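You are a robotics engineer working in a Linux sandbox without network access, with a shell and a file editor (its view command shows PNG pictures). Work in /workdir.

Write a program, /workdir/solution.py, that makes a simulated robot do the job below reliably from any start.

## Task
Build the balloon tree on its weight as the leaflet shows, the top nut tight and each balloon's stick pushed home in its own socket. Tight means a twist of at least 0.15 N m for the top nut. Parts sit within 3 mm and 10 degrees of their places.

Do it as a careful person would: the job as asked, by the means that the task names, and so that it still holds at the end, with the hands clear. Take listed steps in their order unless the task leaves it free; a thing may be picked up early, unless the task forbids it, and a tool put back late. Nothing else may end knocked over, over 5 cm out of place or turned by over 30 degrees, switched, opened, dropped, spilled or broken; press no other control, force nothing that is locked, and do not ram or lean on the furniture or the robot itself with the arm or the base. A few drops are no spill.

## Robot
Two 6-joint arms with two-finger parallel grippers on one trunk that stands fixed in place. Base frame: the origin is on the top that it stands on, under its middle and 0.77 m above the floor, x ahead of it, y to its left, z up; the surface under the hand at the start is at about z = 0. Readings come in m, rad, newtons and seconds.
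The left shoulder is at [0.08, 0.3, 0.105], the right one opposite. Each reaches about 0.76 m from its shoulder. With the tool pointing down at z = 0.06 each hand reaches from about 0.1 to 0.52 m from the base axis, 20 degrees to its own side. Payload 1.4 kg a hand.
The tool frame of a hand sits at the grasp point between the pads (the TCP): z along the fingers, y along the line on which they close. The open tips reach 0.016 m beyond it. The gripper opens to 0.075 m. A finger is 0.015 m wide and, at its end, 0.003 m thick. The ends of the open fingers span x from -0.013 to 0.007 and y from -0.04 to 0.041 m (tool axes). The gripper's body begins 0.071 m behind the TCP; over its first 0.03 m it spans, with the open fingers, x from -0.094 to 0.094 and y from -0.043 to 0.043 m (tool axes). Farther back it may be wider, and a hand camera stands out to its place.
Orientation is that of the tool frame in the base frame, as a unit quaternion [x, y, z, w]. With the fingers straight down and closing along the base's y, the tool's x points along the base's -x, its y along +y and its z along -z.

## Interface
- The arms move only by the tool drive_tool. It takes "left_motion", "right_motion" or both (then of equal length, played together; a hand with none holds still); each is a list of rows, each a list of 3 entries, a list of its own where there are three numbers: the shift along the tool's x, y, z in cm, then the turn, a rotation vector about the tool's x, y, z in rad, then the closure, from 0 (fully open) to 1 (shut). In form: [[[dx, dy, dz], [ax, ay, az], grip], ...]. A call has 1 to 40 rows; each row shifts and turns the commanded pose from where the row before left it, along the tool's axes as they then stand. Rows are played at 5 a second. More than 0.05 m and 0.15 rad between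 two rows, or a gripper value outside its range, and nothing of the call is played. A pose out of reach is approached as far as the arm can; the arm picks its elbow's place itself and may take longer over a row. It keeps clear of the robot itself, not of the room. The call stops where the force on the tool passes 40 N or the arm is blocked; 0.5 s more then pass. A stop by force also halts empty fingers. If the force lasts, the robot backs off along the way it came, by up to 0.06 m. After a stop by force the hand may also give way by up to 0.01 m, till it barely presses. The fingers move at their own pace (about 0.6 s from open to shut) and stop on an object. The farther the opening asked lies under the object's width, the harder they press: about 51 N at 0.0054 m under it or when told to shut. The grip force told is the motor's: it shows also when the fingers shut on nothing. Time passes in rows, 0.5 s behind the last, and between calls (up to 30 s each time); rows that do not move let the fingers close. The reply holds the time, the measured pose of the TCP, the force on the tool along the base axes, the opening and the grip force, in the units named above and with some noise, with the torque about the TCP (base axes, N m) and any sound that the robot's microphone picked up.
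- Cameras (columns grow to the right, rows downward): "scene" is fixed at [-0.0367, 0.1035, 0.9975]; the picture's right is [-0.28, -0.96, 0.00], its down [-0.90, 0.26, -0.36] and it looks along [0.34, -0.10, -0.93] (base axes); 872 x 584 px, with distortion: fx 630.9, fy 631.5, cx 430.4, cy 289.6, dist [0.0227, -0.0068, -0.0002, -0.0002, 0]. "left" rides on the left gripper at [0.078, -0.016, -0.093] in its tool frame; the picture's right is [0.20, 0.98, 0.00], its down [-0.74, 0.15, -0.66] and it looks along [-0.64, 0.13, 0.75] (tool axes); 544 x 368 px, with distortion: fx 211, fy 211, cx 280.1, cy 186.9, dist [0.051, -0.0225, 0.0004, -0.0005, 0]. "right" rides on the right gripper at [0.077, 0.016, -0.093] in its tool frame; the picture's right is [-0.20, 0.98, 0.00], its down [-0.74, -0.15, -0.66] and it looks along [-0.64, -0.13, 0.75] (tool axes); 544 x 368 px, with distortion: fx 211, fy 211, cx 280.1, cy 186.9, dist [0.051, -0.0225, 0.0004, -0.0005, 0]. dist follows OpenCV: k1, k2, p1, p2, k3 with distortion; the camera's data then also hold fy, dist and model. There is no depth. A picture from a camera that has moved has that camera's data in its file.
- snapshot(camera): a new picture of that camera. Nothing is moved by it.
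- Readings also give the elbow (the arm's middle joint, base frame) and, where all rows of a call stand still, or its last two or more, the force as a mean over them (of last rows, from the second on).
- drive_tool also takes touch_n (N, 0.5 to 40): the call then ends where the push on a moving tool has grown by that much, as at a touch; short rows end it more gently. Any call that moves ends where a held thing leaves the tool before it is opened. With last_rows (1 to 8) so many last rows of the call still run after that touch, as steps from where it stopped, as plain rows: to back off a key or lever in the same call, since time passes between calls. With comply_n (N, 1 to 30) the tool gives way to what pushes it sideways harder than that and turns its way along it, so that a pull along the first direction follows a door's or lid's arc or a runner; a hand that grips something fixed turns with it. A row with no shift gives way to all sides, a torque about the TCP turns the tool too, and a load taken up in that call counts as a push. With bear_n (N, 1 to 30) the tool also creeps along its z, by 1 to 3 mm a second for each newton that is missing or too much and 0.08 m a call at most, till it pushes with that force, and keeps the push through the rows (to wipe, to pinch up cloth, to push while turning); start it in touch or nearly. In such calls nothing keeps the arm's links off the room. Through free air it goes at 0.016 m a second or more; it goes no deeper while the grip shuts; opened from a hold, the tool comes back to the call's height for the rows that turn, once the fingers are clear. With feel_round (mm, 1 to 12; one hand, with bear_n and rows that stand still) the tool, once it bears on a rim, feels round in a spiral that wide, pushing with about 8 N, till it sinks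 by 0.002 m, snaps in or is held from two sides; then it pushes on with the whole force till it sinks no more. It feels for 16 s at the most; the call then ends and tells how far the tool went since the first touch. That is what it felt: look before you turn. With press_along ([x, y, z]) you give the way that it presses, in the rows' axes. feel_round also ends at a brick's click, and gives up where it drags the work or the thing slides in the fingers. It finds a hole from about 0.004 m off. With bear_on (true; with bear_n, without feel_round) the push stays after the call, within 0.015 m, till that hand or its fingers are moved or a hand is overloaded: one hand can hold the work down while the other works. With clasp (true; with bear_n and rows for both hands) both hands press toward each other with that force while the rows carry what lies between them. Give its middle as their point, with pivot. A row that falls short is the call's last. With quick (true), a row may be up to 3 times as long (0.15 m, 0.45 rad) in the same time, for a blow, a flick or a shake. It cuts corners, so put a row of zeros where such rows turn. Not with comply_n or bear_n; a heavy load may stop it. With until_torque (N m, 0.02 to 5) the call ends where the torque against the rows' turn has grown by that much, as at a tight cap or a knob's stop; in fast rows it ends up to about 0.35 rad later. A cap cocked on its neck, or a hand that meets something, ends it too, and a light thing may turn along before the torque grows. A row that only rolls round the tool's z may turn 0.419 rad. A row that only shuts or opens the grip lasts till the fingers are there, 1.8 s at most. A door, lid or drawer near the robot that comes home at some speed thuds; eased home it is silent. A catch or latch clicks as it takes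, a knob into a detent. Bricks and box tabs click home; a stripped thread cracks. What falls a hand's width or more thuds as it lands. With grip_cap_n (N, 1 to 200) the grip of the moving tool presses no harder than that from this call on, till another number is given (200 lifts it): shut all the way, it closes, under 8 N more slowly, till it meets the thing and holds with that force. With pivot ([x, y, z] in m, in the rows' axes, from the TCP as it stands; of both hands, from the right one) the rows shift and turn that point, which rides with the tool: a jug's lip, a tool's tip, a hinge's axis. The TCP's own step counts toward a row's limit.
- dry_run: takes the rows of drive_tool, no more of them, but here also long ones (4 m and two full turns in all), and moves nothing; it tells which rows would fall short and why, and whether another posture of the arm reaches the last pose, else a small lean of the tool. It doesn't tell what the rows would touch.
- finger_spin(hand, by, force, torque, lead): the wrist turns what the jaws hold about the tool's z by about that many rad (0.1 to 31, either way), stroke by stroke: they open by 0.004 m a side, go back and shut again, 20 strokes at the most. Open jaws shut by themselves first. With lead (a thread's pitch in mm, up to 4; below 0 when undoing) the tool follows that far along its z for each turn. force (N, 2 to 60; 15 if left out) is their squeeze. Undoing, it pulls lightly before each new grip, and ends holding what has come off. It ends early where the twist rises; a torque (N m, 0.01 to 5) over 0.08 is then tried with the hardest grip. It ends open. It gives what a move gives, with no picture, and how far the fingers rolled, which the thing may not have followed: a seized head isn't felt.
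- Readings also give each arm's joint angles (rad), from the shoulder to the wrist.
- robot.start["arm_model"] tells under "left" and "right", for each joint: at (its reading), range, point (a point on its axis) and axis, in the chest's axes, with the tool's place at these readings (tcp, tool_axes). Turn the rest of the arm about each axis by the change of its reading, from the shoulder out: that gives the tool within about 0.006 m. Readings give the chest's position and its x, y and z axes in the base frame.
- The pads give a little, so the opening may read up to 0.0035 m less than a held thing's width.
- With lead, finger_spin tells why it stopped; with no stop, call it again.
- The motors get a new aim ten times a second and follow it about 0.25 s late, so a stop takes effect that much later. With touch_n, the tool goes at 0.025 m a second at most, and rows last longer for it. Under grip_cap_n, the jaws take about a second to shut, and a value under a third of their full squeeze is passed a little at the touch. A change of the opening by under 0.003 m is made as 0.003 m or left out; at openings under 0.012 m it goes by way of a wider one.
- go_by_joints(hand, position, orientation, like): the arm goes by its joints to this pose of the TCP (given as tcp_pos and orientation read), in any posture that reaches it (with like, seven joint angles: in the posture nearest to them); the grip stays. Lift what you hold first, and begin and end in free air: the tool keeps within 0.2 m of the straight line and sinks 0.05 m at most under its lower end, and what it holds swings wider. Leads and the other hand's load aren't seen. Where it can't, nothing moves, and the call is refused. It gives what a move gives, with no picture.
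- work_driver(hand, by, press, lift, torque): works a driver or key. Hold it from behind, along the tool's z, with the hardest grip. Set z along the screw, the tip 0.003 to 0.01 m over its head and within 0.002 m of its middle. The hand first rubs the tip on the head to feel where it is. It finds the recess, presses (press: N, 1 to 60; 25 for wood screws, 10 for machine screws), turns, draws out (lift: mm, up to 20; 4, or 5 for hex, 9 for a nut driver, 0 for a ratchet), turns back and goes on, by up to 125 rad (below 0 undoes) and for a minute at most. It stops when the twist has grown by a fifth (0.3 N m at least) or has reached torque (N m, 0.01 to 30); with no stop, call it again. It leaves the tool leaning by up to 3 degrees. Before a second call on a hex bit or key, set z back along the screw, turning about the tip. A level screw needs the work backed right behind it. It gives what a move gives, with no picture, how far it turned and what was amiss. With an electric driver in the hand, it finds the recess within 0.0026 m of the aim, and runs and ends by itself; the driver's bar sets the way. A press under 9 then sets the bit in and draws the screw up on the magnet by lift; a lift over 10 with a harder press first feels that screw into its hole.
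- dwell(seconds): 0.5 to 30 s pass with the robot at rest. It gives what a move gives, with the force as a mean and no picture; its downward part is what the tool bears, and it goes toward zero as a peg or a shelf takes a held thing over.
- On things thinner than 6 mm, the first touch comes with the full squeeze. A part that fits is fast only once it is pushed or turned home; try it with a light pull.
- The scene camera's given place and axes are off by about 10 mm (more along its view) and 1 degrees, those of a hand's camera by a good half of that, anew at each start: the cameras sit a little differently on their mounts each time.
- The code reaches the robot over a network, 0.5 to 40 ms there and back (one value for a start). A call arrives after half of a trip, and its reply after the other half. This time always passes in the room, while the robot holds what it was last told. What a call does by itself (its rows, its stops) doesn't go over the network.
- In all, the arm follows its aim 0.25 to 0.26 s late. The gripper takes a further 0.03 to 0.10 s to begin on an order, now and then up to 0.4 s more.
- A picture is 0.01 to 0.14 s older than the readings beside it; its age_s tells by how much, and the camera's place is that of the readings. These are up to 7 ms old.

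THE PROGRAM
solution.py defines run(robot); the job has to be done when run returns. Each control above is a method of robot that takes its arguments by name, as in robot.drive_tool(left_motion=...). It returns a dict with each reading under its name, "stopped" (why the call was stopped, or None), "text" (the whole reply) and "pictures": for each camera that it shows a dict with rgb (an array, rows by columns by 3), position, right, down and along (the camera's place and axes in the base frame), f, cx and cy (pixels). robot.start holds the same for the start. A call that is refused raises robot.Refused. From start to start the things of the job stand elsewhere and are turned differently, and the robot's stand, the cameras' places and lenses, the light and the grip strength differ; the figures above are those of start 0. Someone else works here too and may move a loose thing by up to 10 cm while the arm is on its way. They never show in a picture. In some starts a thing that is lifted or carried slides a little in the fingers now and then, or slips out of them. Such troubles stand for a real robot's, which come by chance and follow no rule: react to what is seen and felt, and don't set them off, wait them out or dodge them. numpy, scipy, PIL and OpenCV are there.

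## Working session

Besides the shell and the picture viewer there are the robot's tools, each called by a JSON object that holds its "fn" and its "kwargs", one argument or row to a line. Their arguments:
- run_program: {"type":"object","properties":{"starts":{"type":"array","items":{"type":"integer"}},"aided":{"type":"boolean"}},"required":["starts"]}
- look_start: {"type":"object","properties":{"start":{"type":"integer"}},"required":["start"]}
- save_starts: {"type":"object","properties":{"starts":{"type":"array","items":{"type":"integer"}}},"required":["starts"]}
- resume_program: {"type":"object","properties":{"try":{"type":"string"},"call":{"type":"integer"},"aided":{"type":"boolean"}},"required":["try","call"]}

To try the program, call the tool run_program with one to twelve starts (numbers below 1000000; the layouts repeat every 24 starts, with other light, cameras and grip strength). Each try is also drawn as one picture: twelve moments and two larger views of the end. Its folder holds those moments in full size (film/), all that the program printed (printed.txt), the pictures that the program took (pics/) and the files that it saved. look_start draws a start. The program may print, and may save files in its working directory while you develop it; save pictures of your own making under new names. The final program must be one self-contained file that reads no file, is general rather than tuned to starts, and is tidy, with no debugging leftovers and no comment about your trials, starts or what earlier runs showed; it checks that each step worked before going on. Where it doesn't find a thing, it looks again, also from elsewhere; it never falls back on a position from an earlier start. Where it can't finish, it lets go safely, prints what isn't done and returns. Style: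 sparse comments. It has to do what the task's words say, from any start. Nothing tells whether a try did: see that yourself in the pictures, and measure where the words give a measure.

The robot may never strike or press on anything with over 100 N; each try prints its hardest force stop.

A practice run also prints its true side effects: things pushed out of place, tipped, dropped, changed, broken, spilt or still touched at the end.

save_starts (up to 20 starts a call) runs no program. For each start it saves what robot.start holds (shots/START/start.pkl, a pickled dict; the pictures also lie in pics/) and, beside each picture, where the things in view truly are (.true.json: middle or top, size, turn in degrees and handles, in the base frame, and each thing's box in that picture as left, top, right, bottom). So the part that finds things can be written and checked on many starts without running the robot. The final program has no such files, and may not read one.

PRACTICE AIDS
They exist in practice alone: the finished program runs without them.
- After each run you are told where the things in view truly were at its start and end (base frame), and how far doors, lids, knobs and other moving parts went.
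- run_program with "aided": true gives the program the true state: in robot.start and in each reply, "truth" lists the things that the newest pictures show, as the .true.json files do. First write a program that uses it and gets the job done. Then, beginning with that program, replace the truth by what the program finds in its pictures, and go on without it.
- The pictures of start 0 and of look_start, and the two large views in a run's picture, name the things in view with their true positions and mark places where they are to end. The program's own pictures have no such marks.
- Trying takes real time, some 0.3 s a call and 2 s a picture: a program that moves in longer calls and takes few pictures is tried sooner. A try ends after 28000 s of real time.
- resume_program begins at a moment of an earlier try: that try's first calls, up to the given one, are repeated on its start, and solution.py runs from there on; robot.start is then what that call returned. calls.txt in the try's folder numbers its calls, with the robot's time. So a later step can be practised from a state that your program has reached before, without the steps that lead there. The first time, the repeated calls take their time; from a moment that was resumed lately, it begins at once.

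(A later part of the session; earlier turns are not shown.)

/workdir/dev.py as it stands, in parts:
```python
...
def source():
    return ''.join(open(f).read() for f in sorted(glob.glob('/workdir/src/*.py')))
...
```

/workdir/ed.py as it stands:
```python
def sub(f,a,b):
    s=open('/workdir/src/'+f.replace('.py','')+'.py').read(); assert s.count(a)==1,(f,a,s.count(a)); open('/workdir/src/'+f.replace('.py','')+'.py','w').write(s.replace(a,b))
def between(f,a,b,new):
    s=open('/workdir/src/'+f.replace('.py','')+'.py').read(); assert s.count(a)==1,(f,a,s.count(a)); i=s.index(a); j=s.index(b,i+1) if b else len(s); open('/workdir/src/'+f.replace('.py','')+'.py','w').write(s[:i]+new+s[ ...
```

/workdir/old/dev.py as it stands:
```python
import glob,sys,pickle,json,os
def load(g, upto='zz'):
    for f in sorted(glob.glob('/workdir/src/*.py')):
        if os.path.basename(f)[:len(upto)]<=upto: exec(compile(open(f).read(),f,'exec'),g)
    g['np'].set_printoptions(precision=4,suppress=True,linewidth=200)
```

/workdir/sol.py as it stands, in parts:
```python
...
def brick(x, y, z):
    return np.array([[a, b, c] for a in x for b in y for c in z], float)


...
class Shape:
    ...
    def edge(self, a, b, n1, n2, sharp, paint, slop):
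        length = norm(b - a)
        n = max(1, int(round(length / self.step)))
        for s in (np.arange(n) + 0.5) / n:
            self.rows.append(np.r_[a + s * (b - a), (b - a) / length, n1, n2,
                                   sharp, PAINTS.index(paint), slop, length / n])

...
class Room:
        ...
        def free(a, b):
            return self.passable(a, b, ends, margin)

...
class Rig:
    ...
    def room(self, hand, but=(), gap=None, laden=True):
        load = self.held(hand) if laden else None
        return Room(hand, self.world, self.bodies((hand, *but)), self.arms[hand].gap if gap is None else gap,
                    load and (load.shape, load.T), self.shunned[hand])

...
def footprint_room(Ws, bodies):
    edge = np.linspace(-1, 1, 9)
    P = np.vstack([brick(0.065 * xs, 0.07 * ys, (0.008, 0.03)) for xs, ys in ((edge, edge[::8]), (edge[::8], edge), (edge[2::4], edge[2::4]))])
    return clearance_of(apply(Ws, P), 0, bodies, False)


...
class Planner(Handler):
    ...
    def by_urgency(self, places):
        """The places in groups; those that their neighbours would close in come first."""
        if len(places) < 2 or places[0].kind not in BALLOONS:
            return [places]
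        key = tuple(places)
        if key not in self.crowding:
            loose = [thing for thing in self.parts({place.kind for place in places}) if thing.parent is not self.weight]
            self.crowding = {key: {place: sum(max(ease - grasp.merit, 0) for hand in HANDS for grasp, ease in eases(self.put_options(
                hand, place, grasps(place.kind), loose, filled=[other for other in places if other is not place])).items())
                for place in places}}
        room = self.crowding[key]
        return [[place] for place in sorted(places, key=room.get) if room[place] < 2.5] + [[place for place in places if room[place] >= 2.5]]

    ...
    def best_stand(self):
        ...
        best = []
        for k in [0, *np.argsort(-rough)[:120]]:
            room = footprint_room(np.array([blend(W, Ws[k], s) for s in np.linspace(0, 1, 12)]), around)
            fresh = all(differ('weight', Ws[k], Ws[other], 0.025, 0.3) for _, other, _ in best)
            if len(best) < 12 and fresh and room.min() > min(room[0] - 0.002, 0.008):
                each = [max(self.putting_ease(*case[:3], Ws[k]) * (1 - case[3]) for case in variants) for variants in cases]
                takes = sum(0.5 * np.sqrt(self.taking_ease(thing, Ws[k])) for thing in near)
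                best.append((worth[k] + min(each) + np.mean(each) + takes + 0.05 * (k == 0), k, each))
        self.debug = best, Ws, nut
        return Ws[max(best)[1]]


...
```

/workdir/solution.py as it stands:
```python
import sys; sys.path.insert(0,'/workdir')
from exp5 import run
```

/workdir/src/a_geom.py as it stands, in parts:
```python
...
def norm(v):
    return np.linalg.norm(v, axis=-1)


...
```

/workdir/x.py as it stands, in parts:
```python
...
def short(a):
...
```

```bash
cd /workdir && cat src/f_find.py
```

```text
# ---------------------------------------------------------------- finding things

RNG = np.random.default_rng(0)
BODY_PAINT = {'purple': 'purple', 'teal': 'teal', 'pink': 'pink', 'star': 'gold', 'bow': 'red', 'nut': 'rose',
              'hub4': 'white', 'hub2': 'white', 'sleeve': 'gold'}
NEEDED = {'purple': 2, 'teal': 2, 'pink': 2, 'star': 1, 'bow': 1, 'nut': 1, 'hub4': 1, 'hub2': 1, 'sleeve': 2}
RESTING = {'sleeve': (0, 90), 'nut': (0, 90), 'bow': (0, 39, 129, 180), 'hub2': (0, 90, 180), 'hub4': (0, 180)}
SUNK = {'bow': 0, **dict.fromkeys(BALLOONS, 0.018)}
LOOSE, SEATED = np.repeat([0.006, 0.24], 3), np.array([0.006, 0.006, 0.001, 0.03, 0.03, 0.24])
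EVIDENCE = np.concatenate([PAINT_TABLE + 0.4 * np.clip(1 - PAINT_TABLE - GROUND, 0, 1), [1 - GROUND]])


def heart_of(kind):
    return np.array([0, 0, BELLY.get(kind, {'bow': 0.011, 'hub4': 0.011, 'hub2': 0.011}.get(kind, 0))])


def floor_height(P, supports):
    height = np.zeros(P.shape[:-1])
    for shape, T in supports:
        top = shape.solids[0][3].max(0)
        inside = (np.abs((P - T[:3, 3]) @ T[:3, :2]) < top[:2] - 0.002).all(-1)
        height = np.maximum(height, inside * top[2])
    return height


def misfit(P, supports):
    """A toll for each set of points that sinks into the tops or floats over them."""
    above = (P[..., 2] - floor_height(P, supports)).min(1)
    return np.minimum(10 * np.maximum(-above, 0), 0.3) + np.minimum(4 * np.maximum(above - 0.008, 0), 0.15)


def colour_score(shape, Ts, shots, supports=None):
    """How well the colours in the shots agree with the shape standing at each of the poses."""
    P = apply(Ts, shape.probes[:, :3])
    N = shape.probes[:, 3:6] @ np.swapaxes(Ts[:, :3, :3], 1, 2)
    paint = shape.probes[:, 6].astype(int)
    total, count = 0, 0
    for shot in shots:
        codes = shot.look_up(P)
        facing = np.sum(N * (shot.C[:3, 3] - Ts[:, None, :3, 3]), -1) >= 0
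        seen = (codes >= 0) * np.where(facing, 1, 0.5)
        total = total + EVIDENCE[np.where(facing, paint, -1), codes] * seen
        count = count + seen
    return ((total + 0.3) / (count + 1)).mean(1) - (misfit(P, supports) if supports else 0)


def overlap(kind, T, shots):
    """How well the thing's picture at this pose matches the colours, less the share of its own colour that lies round it."""
    shape, cell = SHAPES[kind], 0.003 if kind in BALLOONS else 0.0015
    steps = np.arange(-shape.radius - 5 * cell, shape.radius + 5 * cell, cell)
    middle, total, count = apply(T, shape.middle), 0, 0.2
    for shot in shots:
        eye = shot.C[:3, 3]
        P = middle + brick(steps, steps, [0]) @ frame(unit(middle - eye), shot.C[:3, 0]).T
        paint = shape.paint_along(apply(inv(T), eye), (P - eye) @ T[:3, :3]).reshape(len(steps), -1)
        codes = shot.look_up(P).reshape(paint.shape)
        away = ndimage.distance_transform_cdt(paint < 0, 'taxicab')
        inner = (away == 0 if kind in BALLOONS else ndimage.binary_erosion(away == 0)) & (codes >= 0)
        ring = (away > 1) & (away < 5) & (codes >= 0)
        if inner.sum() > 7:
            weights = np.bincount(paint[inner])[paint[inner]] ** -0.3
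            match = np.average(PAINT_TABLE[paint[inner], codes[inner]], weights=weights)
            share = np.mean(codes[away == 0] >= 0)
            total += share * (match - PAINT[BODY_PAINT[kind]][codes[ring]].sum() / (ring.sum() + 1))
            count += share
    return total / count


def differ(kind, A, B, shift=0.008, turn=0.35):
    """Whether two poses of a thing are really different, given its symmetry."""
    D, fold = inv(A) @ B, SHAPES[kind].fold
    if kind == 'sleeve' and D[2, 2] < 0:
        D = D @ pose(rx(PI))
    spin = abs(wrap(heading(swing(D[:3, 2], EZ) @ D[:3, 0]), 2 * PI / fold)) if fold else 0
    return norm(apply(D, heart_of(kind)) - heart_of(kind)) > shift or max(angle(D[:3, 2], EZ), spin) > turn


def best_distinct(kind, Ts, score, n, **apart):
    chosen = []
    for i in np.argsort(-score)[:25 * n]:
        if len(chosen) < n and all(differ(kind, Ts[j], Ts[i], **apart) for j in chosen):
            chosen.append(i)
    return Ts[chosen], score[chosen]


def climb(kind, seeds, shots, steps, supports=None, chains=8, rounds=9):
    """Improve the best of the seed poses by random steps (shifts and turns along the base's axes)."""
    shape, heart = SHAPES[kind], heart_of(kind)
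    Ts, score = best_distinct(kind, seeds, colour_score(shape, seeds, shots, supports), chains, turn=0.5)
    for k in range(rounds):
        x = RNG.normal(size=(len(Ts) * 24, 6)) * steps * 0.8 ** k * (RNG.random((len(Ts) * 24, 6)) < 0.6)
        old = np.repeat(Ts, 24, 0)
        R = Rotation.from_rotvec(x[:, 3:]).as_matrix() @ old[:, :3, :3]
        trial = pose(R, old[:, :3, 3] + (old[:, :3, :3] - R) @ heart + x[:, :3])
        tried = colour_score(shape, trial, shots, supports).reshape(-1, 24)
        better = tried.max(1) > score
        Ts[better] = trial[np.arange(len(Ts)) * 24 + tried.argmax(1)][better]
        score = np.maximum(score, tried.max(1))
    return best_distinct(kind, Ts, score, chains)


def find_standing(kind, shots, xs, ys, yaws):
    """The pose of something that stands flat on the table."""
    grid = brick(xs, ys, yaws)
    seeds = pose(rz(grid[:, 2]), grid * [1, 1, 0])
    Ts, score = climb(kind, seeds, shots, [0.015, 0.015, 0, 0, 0, 0.15], chains=3, rounds=10)
    return Ts[0], score[0]


def doubt(kind, T, sigma):
    """Covariance of a pose in its own axes, from spreads along the base's axes about the thing's heart."""
    A = adjoint(pose(T[:3, :3].T, heart_of(kind)))
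    return A @ np.diag(np.square(sigma)) @ A.T


def settle(kind, T, shots, others, sigma):
    """Fit one pose to the edges; gives the pose and how well the edges agree."""
    shape, prior = SHAPES[kind], doubt(kind, T, sigma)
    x, rounds = np.zeros(6), 7
    for turn in range(rounds):
        if turn % 3 == 0:
            edges = [e for e in (Edges(shot, shape, T, shot.bodies + others) for shot in shots) if e.count > 5]
        H, b, A = np.zeros((6, 6)), np.zeros(6), adjoint(T)
        for e in edges:
            e.place(T)
            e.search(1.8 + 0.0045 * e.scale * max(0, 1 - turn / 5) ** 2)
            H6, b6 = e.equations(4e-4)
            H, b = H + A.T @ H6 @ A, b + A.T @ b6
        dx = np.linalg.solve(np.eye(6) + prior @ H, prior) @ (b + H @ x) - x
        x, T = x + dx, T @ twist(dx)
    return T, agreement(edges)


def agreement(edges):
    return sum(e.agreement() * e.count for e in edges) / (sum(e.count for e in edges) + 20)


def peg_score(T, Ts, shots, others):
    """How well the shots show both flanks and the end of the bow's peg, for each of its poses near T."""
    scores = [np.zeros(len(Ts))]
    for shot in shots:
        e = Edges(shot, SHAPES['peg'], T, shot.bodies + others, 1.5)
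        if e.count > 9:
            e.place(T)
            P = e.shape.P[e.i]
            uv = shot.project(apply(Ts, P))[0]
            step = norm(shot.colours(uv + 0.7 * e.normal) - shot.colours(uv - 0.7 * e.normal))
            side = np.sign(P @ np.cross(EZ, apply(inv(T), shot.C[:3, 3]))) * (P[:, 2] > 1e-4 - PEG)
            parts = [(step / (step + 0.08))[:, side == k].mean(1) for k in (-1, 0, 1) if np.sum(side == k) > 2]
            if len(parts) > 1:
                scores.append(np.prod(parts, 0) ** (1 / len(parts)))
    return sum(scores) / max(len(scores) - 1, 2)


def fit_peg(T, shots, others):
    """The bow's pose, tilted and shifted a little from T, that suits its peg best."""
    steps = np.arange(-10, 11) * 0.0007
    d = brick(steps, steps, np.arange(-5, 6) * 0.001)
    Ts = T @ pose(frame(0.03 * EZ - d * [1, 1, 0], EX), (d + 0.022) * EZ) @ pose(None, -0.022 * EZ)
    return Ts[np.argmax(peg_score(T, Ts, shots, others) - 0.05 * norm(d / 0.007) ** 2)]


def clearest(shots, point, n):
    """The shots that show a place best, from different sides."""
    near = point + 0.012 * np.vstack([np.zeros(3), np.eye(3), -np.eye(3)])
    worth = {s: np.mean(s.look_up(near) >= 0) * s.f[0] / max(norm(s.C[:3, 3] - point), 0.1) for s in shots}
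    chosen = []
    while len(chosen) < n and worth and max(worth.values()) > 0:
        chosen.append(max(worth, key=worth.get))
        del worth[chosen[-1]]
        for s in worth:
            worth[s] *= min(1, 0.6 + angle(s.C[:3, 3] - point, chosen[-1].C[:3, 3] - point))
    return chosen


def attitudes(kind):
    yaws = np.arange(24) * PI / 12
    if kind in BALLOONS:
        lying = [rx(pitch) @ rz(roll) for pitch in (1.2, 1.55, 1.85) for roll in (-0.7, -0.3, 0, 0.3, 0.7)]
        return np.concatenate([rz(yaws[:12])] + [rz(yaws) @ R for R in lying])
    spins = np.arange(3) * 2 * PI / 3 / SHAPES[kind].fold if SHAPES[kind].fold else [0]
    return np.concatenate([rz(yaws) @ rx(tilt) @ rz(spin) for tilt in np.linspace(0, PI, 7) for spin in spins])


def at_rest(kind, point, supports):
    """The poses in which a part stays on the top under the point, or stands in a hole of it."""
    turns, floor, found = rz(np.arange(24) * PI / 12), floor_height(point, supports), []
    for tilt in RESTING.get(kind, ()):
        R = np.concatenate([turns @ rx(np.radians(tilt)) @ rz(spin) for spin in ((0, PI / 4) if kind == 'bow' else (0,))])
        p = point - R @ heart_of(kind)
        p[:, 2] = floor - (R @ SHAPES[kind].corners.T)[:, 2].min(1)
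        found += list(pose(R, p))
    if kind in SUNK and floor > 0:
        found += list(pose(turns[:12], [point[0], point[1], floor - SUNK[kind]]))
    return np.array(found)


def judge(kind, T, shots, others, sigma):
    """Settle a pose; gives its worth by edges and colours, and the pose."""
    T, agree = settle(kind, T, shots[:5], others, sigma)
    return agree + overlap(kind, T, shots) if agree > 0.17 else 0, T


def fit_at(kind, point, shots, others, supports=None, guesses=()):
    """Poses that a thing of this kind might have near the point, best first: (worth, pose, spreads)."""
    views = clearest(shots, point, 6)
    if not views:
        return []
    R, step = attitudes(kind), 0.008 if kind in BALLOONS else 0.005
    tries = [(climb(kind, pose(R, point - R @ heart_of(kind)), views, [step] * 3 + [0.25] * 3, supports), LOOSE, 0)]
    resting = at_rest(kind, point, supports) if supports else []
    if len(resting):
        tries.append((climb(kind, resting, views, [step, step, 0, 0, 0, 0.25]), SEATED, 0.1))
    starts = [(T, sigma, bonus) for (Ts, score), sigma, bonus in tries for T in Ts[score > max(score[0] - 0.1, 0.42)][:4]]
    found = []
    for T, sigma, bonus in starts + [(T, LOOSE / 2, 0) for T in guesses]:
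        worth, T = judge(kind, T, views, others, sigma)
        afloat = misfit(apply(T[None], SHAPES[kind].probes[:, :3]), supports)[0] if supports and not bonus else 0
        found.append((worth + bonus - afloat, T, sigma))
    return sorted(found, key=lambda f: -f[0])


class Ballot:
    """Where in a region the shots agree on a colour."""

    def __init__(self, shots, low, high, cell=0.007):
        axes = [np.arange(a, b, cell) for a, b in zip(low, high)] + [np.array([0.012, 0.028, 0.045, 0.1])]
        self.P, self.shots, self.cell = np.stack(np.meshgrid(*axes, indexing='ij'), -1), shots, cell
        self.pixels = []
        for shot in shots:
            uv, _, inside = shot.project(self.P.reshape(-1, 3))
            self.pixels.append((np.flatnonzero(inside), (uv[inside] + 0.5).astype(np.int32) @ [1, shot.size[0]]))

    def peaks(self, kind, n):
        total, count = np.zeros((2, self.P.size // 3))
        for shot, (i, pixel) in zip(self.shots, self.pixels):
            codes = shot.codes.ravel()[pixel]
            total[i] += PAINT[BODY_PAINT[kind]][codes] * (codes >= 0)
            count[i] += codes >= 0
        blur = (0.012 if kind in BALLOONS else 0.005) / self.cell
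        votes = ndimage.gaussian_filter((total / (count + 1)).reshape(self.P.shape[:3]), (blur, blur, 0))
        wide = int(9 * blur) + 7
        votes -= np.maximum(ndimage.grey_opening(votes, (wide, 1, 1)), ndimage.grey_opening(votes, (1, wide, 1)))
        if kind not in BALLOONS:
            votes[..., -1] = 0
        out = []
        while len(out) < n and votes.max() > 0.15:
            out.append(self.P[np.unravel_index(votes.argmax(), votes.shape)])
            votes[norm((self.P - out[-1])[..., :2]) < (0.05 if kind in BALLOONS else 0.022)] = 0
        return out


def find_parts(wanted, shots, known, supports, least=0.8, but=(), guesses=(), low=(0.05, -0.58), high=(0.62, 0.75)):
    """Look for parts that aren't among the known bodies; gives (kind, worth, pose, spreads) for each."""
    ballot, known, found = Ballot(shots, low, high), list(known), []
    for shot in shots:
        shot.blank([body for body in known if not any(body[1] is T for _, T in supports)], afresh=True)
    for kind, n in wanted.items():
        options = [fit for T in guesses for fit in fit_at(kind, apply(T, heart_of(kind)), shots, known, supports, [T])[:1]]
        for point in ballot.peaks(kind, n + 8):
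            options += fit_at(kind, point, shots, known, supports)[:1]
            sure = [T for worth, T, _ in options if worth > 1.25]
            if sum(all(differ(kind, A, B, 0.02, 9) for B in sure[:k]) for k, A in enumerate(sure)) >= n:
                break
        for worth, T, sigma in sorted(options, key=lambda f: -f[0]):
            heart = apply(T, heart_of(kind))[None]
            free = all(shape.distance(apply(inv(B), heart))[0] > 0.005 for shape, B in known)
            refuted = any(kind == other and norm(heart[0] - spot) < 0.015 for other, spot in but)
            if n and free and worth > (1.1 if refuted else least):
                n -= 1
                found.append((kind, worth, T, sigma))
                known.append((SHAPES[kind], T))
                for shot in shots:
                    shot.blank(known[-1:])
    return found


def balance(shots, slabs):
    """Take each camera's colour cast out, going by the grey boards."""
    gains = {}
    for camera in {shot.camera for shot in shots}:
        greys = [BOARD_TINT[None] * 0.3]
        for shot in (s for s in shots if s.camera == camera):
            uv, _, inside = shot.project(np.vstack([apply(t.T, t.shape.probes[:36, :3]) for t in slabs]))
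            rgb = shot.colours(uv[inside])
            greys.append(rgb[(PAINT['grey'][colour_code(rgb)] > 0.3) & (rgb[:, 1] > 0.17)])
        greys = np.vstack(greys)
        gains[camera] = np.float32(np.clip(BOARD_TINT / np.median(greys / greys[:, 1:2], 0), 0.87, 1.15) / 255)
    for shot in shots:
        shot.gain = gains[shot.camera]
    return gains


def hole_darkness(T, shots):
    P = apply(T, np.vstack([np.zeros(3), circle(0.007, 0, 8)]) + BOW_HOLE)
    dips = [0]
    for shot in shots:
        uv, depth, inside = shot.project(P)
        if inside.all() and not shot.hidden(P[:1], shot.bodies)[0]:
            light = shot.colours(uv).sum(1) + 0.03
            dips.append(np.clip(1 - light[0] / np.median(light[1:]), 0, 1) * min(1, shot.f[0] / depth[0] / 1000))
    return sum(dips)


def socket_side(T, shots, bodies):
    """Positive if the nut's socket is on the +z end of the pose: its hole is grey inside, the threaded one dark red."""
    vote = 0
    for shot in shots:
        end = np.sign((shot.C[:3, 3] - T[:3, 3]) @ T[:3, 2])
        z = end * NUT / 2
        core, face = (apply(T, np.vstack([circle(r, z, 12) for r in radii])) for radii in ((0.0007, 0.0016), (0.0065, 0.009)))
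        sight = shot.C[:3, 3] - core.mean(0)
        worth = end * unit(sight) @ T[:3, 2] * (0.15 / max(norm(sight), 0.12)) ** 3
        if worth > 0.25 and shot.project(face)[2].all() and not shot.hidden(np.vstack([core, face[:12]]), shot.bodies + bodies).any():
            (r0, g0, _), (r1, g1, _) = (np.median(shot.colours(shot.project(P)[0]), 0) for P in (core, face))
            vote += end * worth * np.clip(0.85 - (r0 - g0) / (r0 + g0 + 0.04) * (r1 + g1 + 0.04) / max(r1 - g1, 0.03), -0.6, 0.6)
    return vote


def changed(before, after):
    """Whether something besides the robot has moved between two pictures of the scene camera."""
    a, b = (cv2.GaussianBlur(shot.rgb * shot.gain, (0, 0), 1.5) for shot in (before, after))
    robot = cv2.dilate(((before.codes < 0) | (after.codes < 0)).astype(np.uint8), np.ones((45, 45)))
    moved = (np.abs(a - b * a.mean() / b.mean()).max(2) > 0.12) & (robot == 0)
    return ndimage.binary_opening(moved, np.ones((4, 4))).sum() > 40


def shift_by_colours(world, shots, at, scale, n=160):
    """Move some of the unknowns toward where the colours in the shots suit the things best."""
    dx, score = np.zeros((n, len(world.cov))), np.zeros(n)
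    dx[:, at] = scale * RNG.multivariate_normal(np.zeros(len(at)), world.cov[np.ix_(at, at)], n)
    for shot in shots:
        frames, camera = world.aim(shot)
        for thing in world.things:
            T, A = world.locate(thing, frames)
            d = dx @ (A - camera)[:, :-12].T
            if d.any():
                score += colour_score(thing.shape, pose(Rotation.from_rotvec(d[:, 3:]).as_matrix(), d[:, :3]) @ T, [shot])
    world.nudge(dx[np.argsort(-score)[:n // 16]].mean(0))


def calibrate(world, shots):
    """Fit the arms, their cameras and the things to the shots: first by colours, then by edges."""
    memo, fits = world.memo(), []
    own = {hand: [shot for shot in shots if shot.camera == hand] for hand in HANDS}
    while len(fits) < 4 and all(worth < 0.5 for worth, _ in fits):
        world.recall(memo)
        for scale in (1, 0.8, 0.6, 0.45, 0.3, 0.2):
            for hand in HANDS:
                shift_by_colours(world, own[hand], np.r_[world.error_at[hand], world.foot_at[hand]], scale)
            for thing in world.things:
                shift_by_colours(world, shots, np.r_[thing.at], scale)
        for reach, rounds in ((20, 8), (10, 7), (6, 6)):
            world.cov = memo[0]
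            edges = world.absorb(shots, world.things, 0.001, rounds, True, reach)
        worth = min(agreement([e for (shot, key), e in edges.items() if shot in own[hand] and key in world.things]) for hand in HANDS)
        fits.append((worth, world.memo()))
    world.recall(max(fits, key=lambda fit: fit[0])[1])
    for shot in shots:
        world.aim(shot)


def place_scene_camera(world, shot):
    """The fixed camera may see few edges, and many false ones: its fit is begun many times."""
    memo, fits = world.memo(), []
    for _ in range(20):
        world.recall(memo)
        for scale in (1.5, 1, 0.6, 0.3):
            shift_by_colours(world, [shot], np.r_[world.mount_at['scene']], scale)
        for reach in (10, 5):
            world.cov = memo[0]
            edges = world.absorb([shot], world.things, reach=reach)
        fits.append((agreement(edges.values()), world.memo()))
    world.recall(max(fits, key=lambda fit: fit[0])[1])
    world.aim(shot)


def read_table(world, shots):
    """Calibrate arms and cameras on the boards and the weight, and add these and the leaflet; the first shot is the scene's."""
    for shot in shots:
        world.aim(shot)
        shot.blank([], afresh=True)
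    square_on = -PI / 2 + np.linspace(-0.3, 0.3, 4)
    xs = np.arange(0.2, 0.45, 0.03)
    for kind, ys, yaws in (('block', np.arange(0.1, 0.42, 0.03), square_on), ('board', np.arange(-0.38, -0.05, 0.03), square_on),
                           ('weight', np.arange(-0.18, 0.19, 0.03), np.arange(8) * PI / 8)):
        world.add(kind, find_standing(kind, shots, xs, ys, yaws)[0], [0.012, 0.012, 0, 0, 0, 0.06])
    block, board, weight = world.things
    calibrate(world, shots[1:])
    place_scene_camera(world, shots[0])
    if hole_darkness(weight.T @ pose(rz(PI)), shots) > hole_darkness(weight.T, shots):
        weight.T = weight.T @ pose(rz(PI))
    gains = balance(shots, (block, board))
    for shot in shots:
        shot.blank([(weight.shape, weight.T)], afresh=True)
    T, _ = find_standing('leaflet', shots, np.arange(0.56, 0.76, 0.03), np.arange(-0.3, 0.2, 0.05), square_on)
    world.add('leaflet', T, [0.015, 0.008, 0, 0, 0, 0.04])
    return gains
```

```bash
cd /workdir && cat src/g_room.py
```

```text
# ---------------------------------------------------------------- keeping clear of things

def beads(a, b, n, radius):
    return np.c_[np.linspace(a, b, n), np.full(n, radius)]


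def finger_beads():
    cuts = [(0.016, -0.005, 0.003), (0.011, -0.009, 0.003), (0.006, -0.013, 0.0037), (0, -0.018, 0.0045), (-0.006, -0.023, 0.006),
            (-0.013, -0.028, 0.008), (-0.021, -0.033, 0.0105), (-0.03, -0.04, 0.014), (-0.04, -0.047, 0.019), (-0.05, -0.058, 0.022)]
    out = [beads([-0.066, 0.005, -0.052], [-0.088, 0.005, -0.055], 3, 0.005)]
    for z, back, thick in cuts:
        r = min(thick, 0.008) / 2
        out.append(beads([0.007 - r, r, min(z, 0.016 - r)], [back + 0.002, r, min(z, 0.016 - r)], 2 + int(-back / 0.014), r))
        if thick > 0.01:
            out.append([[0.007 - r, thick - r, z, r], [back / 2, thick * 0.7 - r, z, r]])
    return np.vstack(out)


FINGER_BEADS = finger_beads()
HAND_BEADS = np.vstack([beads([x, -0.048, -0.076], [x, 0.048, -0.076], 5, 0.014) for x in (0.002, -0.025, -0.055, -0.082)]
                       + [beads([-0.044, 0, -0.105], [-0.044, 0, -0.166], 3, 0.036)])
CAMERA_BEADS = np.vstack([beads([0.01, 0.005, -0.125], [0.062, 0.014, -0.108], 4, 0.011), [[0.084, 0.017, -0.101, 0.019]]])
LINK_BEADS = {1: beads([0, 0, 0.07], [0, 0, 0.264], 5, 0.046),
              2: np.vstack([beads([-0.06, 0, 0.07], [-0.06, 0, 0.21], 4, 0.038), [[-0.055, 0, 0.01, 0.052]]]),
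              3: np.vstack([[[0, 0, 0, 0.04]], beads([-0.06, 0, 0.025], [-0.06, 0, 0.074], 2, 0.038)])}
FIXTURES = [(limb(drum(0.055, 0, 0.055, 0.09, 8) + [0.03, 0, 0], drum(0.03, 0, 0.03, 0.7, 8) + [0.01, 0, 0]), np.eye(4)),
            (limb(brick((-0.1, 0.7), (-0.95, -0.63), (0, 0.4))), np.eye(4)),
            (limb(brick((0.72, 1), (-1, 1), (0, 1))), np.eye(4))] + [
            (limb(brick((0.02, 0.1), (y - 0.102, y + 0.102), (0, 0.02))), np.eye(4)) for y in (-0.3, 0.3)]
OTHER_FOOT = {hand: (limb(drum(0.085, 0, 0.085, 0.16, 12)), pose(None, [BASE[0], y, 0])) for hand, y in (('left', -0.3), ('right', 0.3))}


def shape_beads(shape):
    if not hasattr(shape, 'beads'):
        P = np.array(spread_out(np.vstack([shape.corners, shape.P]), 70))
        shape.beads = np.c_[P, np.zeros(len(P))]
    return shape.beads


def tool_beads(hand, gap, load=None):
    """Spheres (x, y, z, radius) that fill the hand and its load, in the tool's frame."""
    finger = FINGER_BEADS + [0, gap / 2, 0, 0]
    parts = [finger, finger * [1, -1, 1, 1], HAND_BEADS, CAMERA_BEADS * [1, -1 if hand == 'left' else 1, 1, 1]]
    if load is not None:
        shape, T = load
        parts.append(np.c_[apply(T, shape_beads(shape)[:, :3]), shape_beads(shape)[:, 3]])
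    return np.vstack(parts)


def hand_bodies(tool, gap):
    return [(FINGER, T) for T in finger_poses(tool, gap)] + [(PALM, tool), (LINKS[5], tool)]


def arm_bodies(frames, gap):
    return hand_bodies(frames[5], gap) + list(zip(LINKS[:5], frames))


def clearance_of(P, radius, bodies, table=True):
    """The least distance from each set of spheres to the bodies and the table."""
    flat = P.reshape(-1, 3)
    d = np.minimum(flat[:, 2], FAR) if table else np.full(len(flat), FAR)
    low, high = flat.min(0), flat.max(0)
    for shape, T in bodies:
        corners = apply(T, shape.corners)
        a, b = corners.min(0) - FAR, corners.max(0) + FAR
        if (a < high).all() and (b > low).all():
            i = np.flatnonzero((flat[:, 1] > a[1]) & (flat[:, 1] < b[1]) & (flat[:, 0] > a[0]) & (flat[:, 0] < b[0]) & (flat[:, 2] < b[2]))
            d[i] = np.minimum(d[i], shape.distance((flat[i] - T[:3, 3]) @ T[:3, :3]))
    return np.minimum((np.where(d < FAR - 1e-6, d, 1).reshape(P.shape[:-1]) - radius).min(-1), 0.06)


def posture_margin(q):
    """How far (rad, roughly) joint readings are from the joints' ends and from folding the arm onto itself."""
    reach = 0.02 + UPPER * np.sin(q[..., 1]) + (ry(q[..., 1] + q[..., 2]) @ FOREARM)[..., 0] + WRIST * np.sin(q[..., 1:4].sum(-1))
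    ends = np.minimum(q - Q_LOW, Q_HIGH - q).min(-1)
    return np.min([ends, 4 * (reach - 0.095), 2.85 - q[..., 2], q[..., 2] - 0.5, 1.35 - np.abs(q[..., 4] - PI / 2)], 0)


class Room:
    """The obstacles for one arm; joint angles here are the true ones, not the readings."""

    def __init__(self, hand, world, bodies, gap, load=None, shunned=()):
        self.hand, self.stand, self.bodies = hand, world.stand(hand), bodies + FIXTURES + [OTHER_FOOT[hand]]
        self.offset, self.beads, self.shunned = world.error[hand][:6], tool_beads(hand, gap, load), shunned

    def mishaps(self, T):
        """How often something has gone wrong near each of these tool poses."""
        return sum((norm(T[..., :3, 3] - bad[:3, 3]) < 0.02) & (np.sum(T[..., :3, :3] * bad[:3, :3], (-1, -2)) > 2.9) for bad in self.shunned)

    def margin(self, q):
        return posture_margin(q - self.offset)

    def solve(self, T):
        q, within = ik(self.hand, inv(self.stand) @ T)
        return q, np.where(within, self.margin(q), -1)

    def tool(self, q):
        return self.stand @ fk(self.hand, q)

    def clearance(self, q, beads=None):
        q, beads = np.atleast_2d(q), self.beads if beads is None else beads
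        if not len(q):
            return np.zeros(0)
        frames = [self.stand @ F for F in links(self.hand, q)]
        hand = apply(frames[5], beads[:, :3])
        P = np.concatenate([hand] + [apply(frames[k], b[:, :3]) for k, b in LINK_BEADS.items()], 1)
        radius = np.concatenate([beads[:, 3]] + [b[:, 3] + 0.004 for b in LINK_BEADS.values()])
        own = clearance_of((hand - frames[1][:, None, :3, 3]) @ frames[1][:, :3, :3], beads[:, 3], [(LINKS[1], np.eye(4))], False)
        base = (norm(hand[..., :2] - frames[0][:, None, :2, 3]) - beads[:, 3]).min(1) - 0.06
        return np.min([clearance_of(P, radius, self.bodies), own - 0.01, base], 0)

    def apart(self, q, other, other_q):
        """The least distance between this arm's links and any part of another arm."""
        frames = other.stand @ links(other.hand, other_q)
        P = np.vstack([apply(frames[5], other.beads[:, :3])] + [apply(frames[k], b[:, :3]) for k, b in LINK_BEADS.items()])
        radius = np.concatenate([other.beads[:, 3]] + [b[:, 3] for b in LINK_BEADS.values()])
        return clearance_of(P, radius, list(zip(LINKS[:5], self.stand @ links(self.hand, q))), False)

    def passable(self, a, b, ends, margin):
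        """Whether the straight way in joint space is free; near the ends of the trip it may be as tight as they are."""
        q = np.linspace(a, b, int(np.abs(b - a).max() / 0.04) + 2)
        need = np.full(len(q), margin)
        room = np.full(len(q), 0.06)
        for end, clear in ends:
            away = np.abs(q - end).max(1)
            need = np.minimum(need, clear - 0.002 + 0.04 * away)
            room = np.minimum(room, self.margin(end) - 0.02 + 0.3 * away)
        if (self.margin(q) < room).any():
            return False
        return all((self.clearance(q[k]) >= need[k]).all() for k in (slice(2, None, 5), slice(None)))

    def step_out(self, q):
        """A posture near q in which the arm is freer."""
        n, T = 40, self.tool(q)
        size = RNG.uniform(0.3, 1.6)
        turns = Rotation.from_rotvec(RNG.normal(size=(n, 3)) * 0.09 * size).as_matrix()
        shifts = (RNG.normal(size=(n, 3)) * 0.014 + RNG.random((n, 1)) * 0.04 * EZ - RNG.random((n, 1)) * 0.03 * T[:3, 2]) * size
        near = np.vstack([self.solve(pose(None, shifts) @ T @ pose(turns))[0], q + RNG.normal(size=(n // 2, 6)) * 0.1 * size])
        worth = np.minimum(self.clearance(near), 0.15 * self.margin(near) + 0.01) + 0.1 * self.tool(near)[:, 2, 3]
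        return near[np.argmax(worth)]

    def route(self, start, goal, margin=0.02, tries=200):
        """Waypoints from start to goal (two trees grown toward each other), or None."""
        ends = list(zip((start, goal), self.clearance([start, goal])))

        def free(a, b):
            return self.passable(a, b, ends, margin)

        if free(start, goal):
            return [start, goal]
        trees = [[[start]], [[goal]]]
        for k in range(tries):
            mine, other = trees[k % 2], trees[1 - k % 2]
            if k < 16 or k % 6 < 2:
                path = mine[-1 if k < 16 else RNG.integers(len(mine))]
                aim = self.step_out(path[-1])
            else:
                aim = start + RNG.random(6) * (goal - start) + RNG.normal(size=6) * [0.3, 0.3, 0.4, 0.4, 0.4, 0.5] - [0, 0.15, 0.15, 0, 0, 0]
                if k % 6 < 4:
                    aim[1:4] = RNG.uniform([-0.7, 0.7, 0.3], [0, 1.5, 1.4])
                path = min(mine, key=lambda p: norm(p[-1] - aim))
                aim = path[-1] + (aim - path[-1]) * min(1, RNG.uniform(0.3, 1) / norm(aim - path[-1]))
            if not free(path[-1], aim):
                continue
            mine.append(path + [aim])
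            for back in sorted(other, key=lambda p: norm(p[-1] - aim))[:2]:
                if free(aim, back[-1]):
                    way = (mine[-1] + back[::-1])[::-1 if k % 2 else 1]
                    short = [0]
                    while short[-1] < len(way) - 1:
                        short.append(next(j for j in range(len(way) - 1, short[-1], -1) if j == short[-1] + 1 or free(way[short[-1]], way[j])))
                    return [way[j] for j in short]
        return None
```

```bash
cd /workdir && cat > make.py <<'E'
import dev
s=dev.source()
a="        self.debug = best, Ws, nut\n"; assert s.count(a)==1
s=s.replace(a,'')
head='''"""Builds the balloon tree on its weight, in the order of the leaflet.

The parts are found by fitting solid models to the pictures; the same fit corrects the arms' readings and the cameras' places.
Grasps, handovers and ways are planned from that estimate, and each step is checked by eye and by feel before the next one begins.
"""
'''
open('/workdir/solution.py','w').write(head+s)
E
python make.py && python - <<'E'
import ast,re
s=open('/workdir/solution.py').read()
L=s.split('\n'); print(len(L),'lines; >130:',sum(len(l)>130 for l in L),'>140:',sum(len(l)>140 for l in L))
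t=ast.parse(s)
names=[n.name for n in ast.walk(t) if isinstance(n,(ast.FunctionDef,ast.ClassDef))]+[x.id for n in t.body if isinstance(n,ast.Assign) for tt in n.targets for x in ast.walk(tt) if isinstance(x,ast.Name)]
for n in set(names):
    if len(re.findall(r'\b%s\b'%n,s))<2: print('unused',n)
for n in ('partial','islice','product','ndimage','ConvexHull'): print(n,len(re.findall(r'\b%s\b'%n,s)))
for k,l in enumerate(L):
    if len(l)>140: print(k+1,len(l),l[:100])
E
python -m pyflakes solution.py 2>&1 | head; grep -n "open(\|pickle\|print(" solution.py
```

```text
3038 lines; >130: 30 >140: 5
unused run
partial 2
islice 3
product 2
ndimage 8
ConvexHull 2
1410 142         return sum((norm(T[..., :3, 3] - bad[:3, 3]) < 0.02) & (np.sum(T[..., :3, :3] * bad[:3, :3],
1480 141                 aim = start + RNG.random(6) * (goal - start) + RNG.normal(size=6) * [0.3, 0.3, 0.4, 
1493 143                         short.append(next(j for j in range(len(way) - 1, short[-1], -1) if j == shor
2475 143     P = np.vstack([brick(0.065 * xs, 0.07 * ys, (0.008, 0.03)) for xs, ys in ((edge, edge[::8]), (ed
2558 141         return [[place] for place in sorted(places, key=room.get) if room[place] < 2.5] + [[place fo
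python3.13: No module named pyflakes
3009:                print('Setback:', trouble)
3022:                print('Setback:', trouble)
3033:        print('Setback:', trouble)
3037:    print('Not done: %s.' % ', '.join(job.undone()) if job.undone() else 'The balloon tree is built.')
```

```bash
cd /workdir && python - <<'E'
from ed import *
sub('g_room',"""        return sum((norm(T[..., :3, 3] - bad[:3, 3]) < 0.02) & (np.sum(T[..., :3, :3] * bad[:3, :3], (-1, -2)) > 2.9) for bad in self.shunned)""",
"""        return sum((norm(T[..., :3, 3] - bad[:3, 3]) < 0.02) & (np.sum(T[..., :3, :3] * bad[:3, :3], (-1, -2)) > 2.9)
                   for bad in self.shunned)""")
sub('g_room',"""                aim = start + RNG.random(6) * (goal - start) + RNG.normal(size=6) * [0.3, 0.3, 0.4, 0.4, 0.4, 0.5] - [0, 0.15, 0.15, 0, 0, 0]""",
"""                aim = start + RNG.random(6) * (goal - start) - [0, 0.15, 0.15, 0, 0, 0]
                aim += RNG.normal(size=6) * [0.3, 0.3, 0.4, 0.4, 0.4, 0.5]""")
sub('g_room',"""                        short.append(next(j for j in range(len(way) - 1, short[-1], -1) if j == short[-1] + 1 or free(way[short[-1]], way[j])))""",
"""                        i = short[-1]
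                        short.append(next(j for j in range(len(way) - 1, i, -1) if j == i + 1 or free(way[i], way[j])))""")
sub('l_plan',"""    P = np.vstack([brick(0.065 * xs, 0.07 * ys, (0.008, 0.03)) for xs, ys in ((edge, edge[::8]), (edge[::8], edge), (edge[2::4], edge[2::4]))])""",
"""    grids = (edge, edge[::8]), (edge[::8], edge), (edge[2::4], edge[2::4])
    P = np.vstack([brick(0.065 * xs, 0.07 * ys, (0.008, 0.03)) for xs, ys in grids])""")
sub('l_plan',"""        return [[place] for place in sorted(places, key=room.get) if room[place] < 2.5] + [[place for place in places if room[place] >= 2.5]]""",
"""        cramped = [place for place in sorted(places, key=room.get) if room[place] < 2.5]
        return [[place] for place in cramped] + [[place for place in places if place not in cramped]]""")
E
python make.py && python -c "import solution" && cp solution.py final_v1.py
```

```text
(no output)
```

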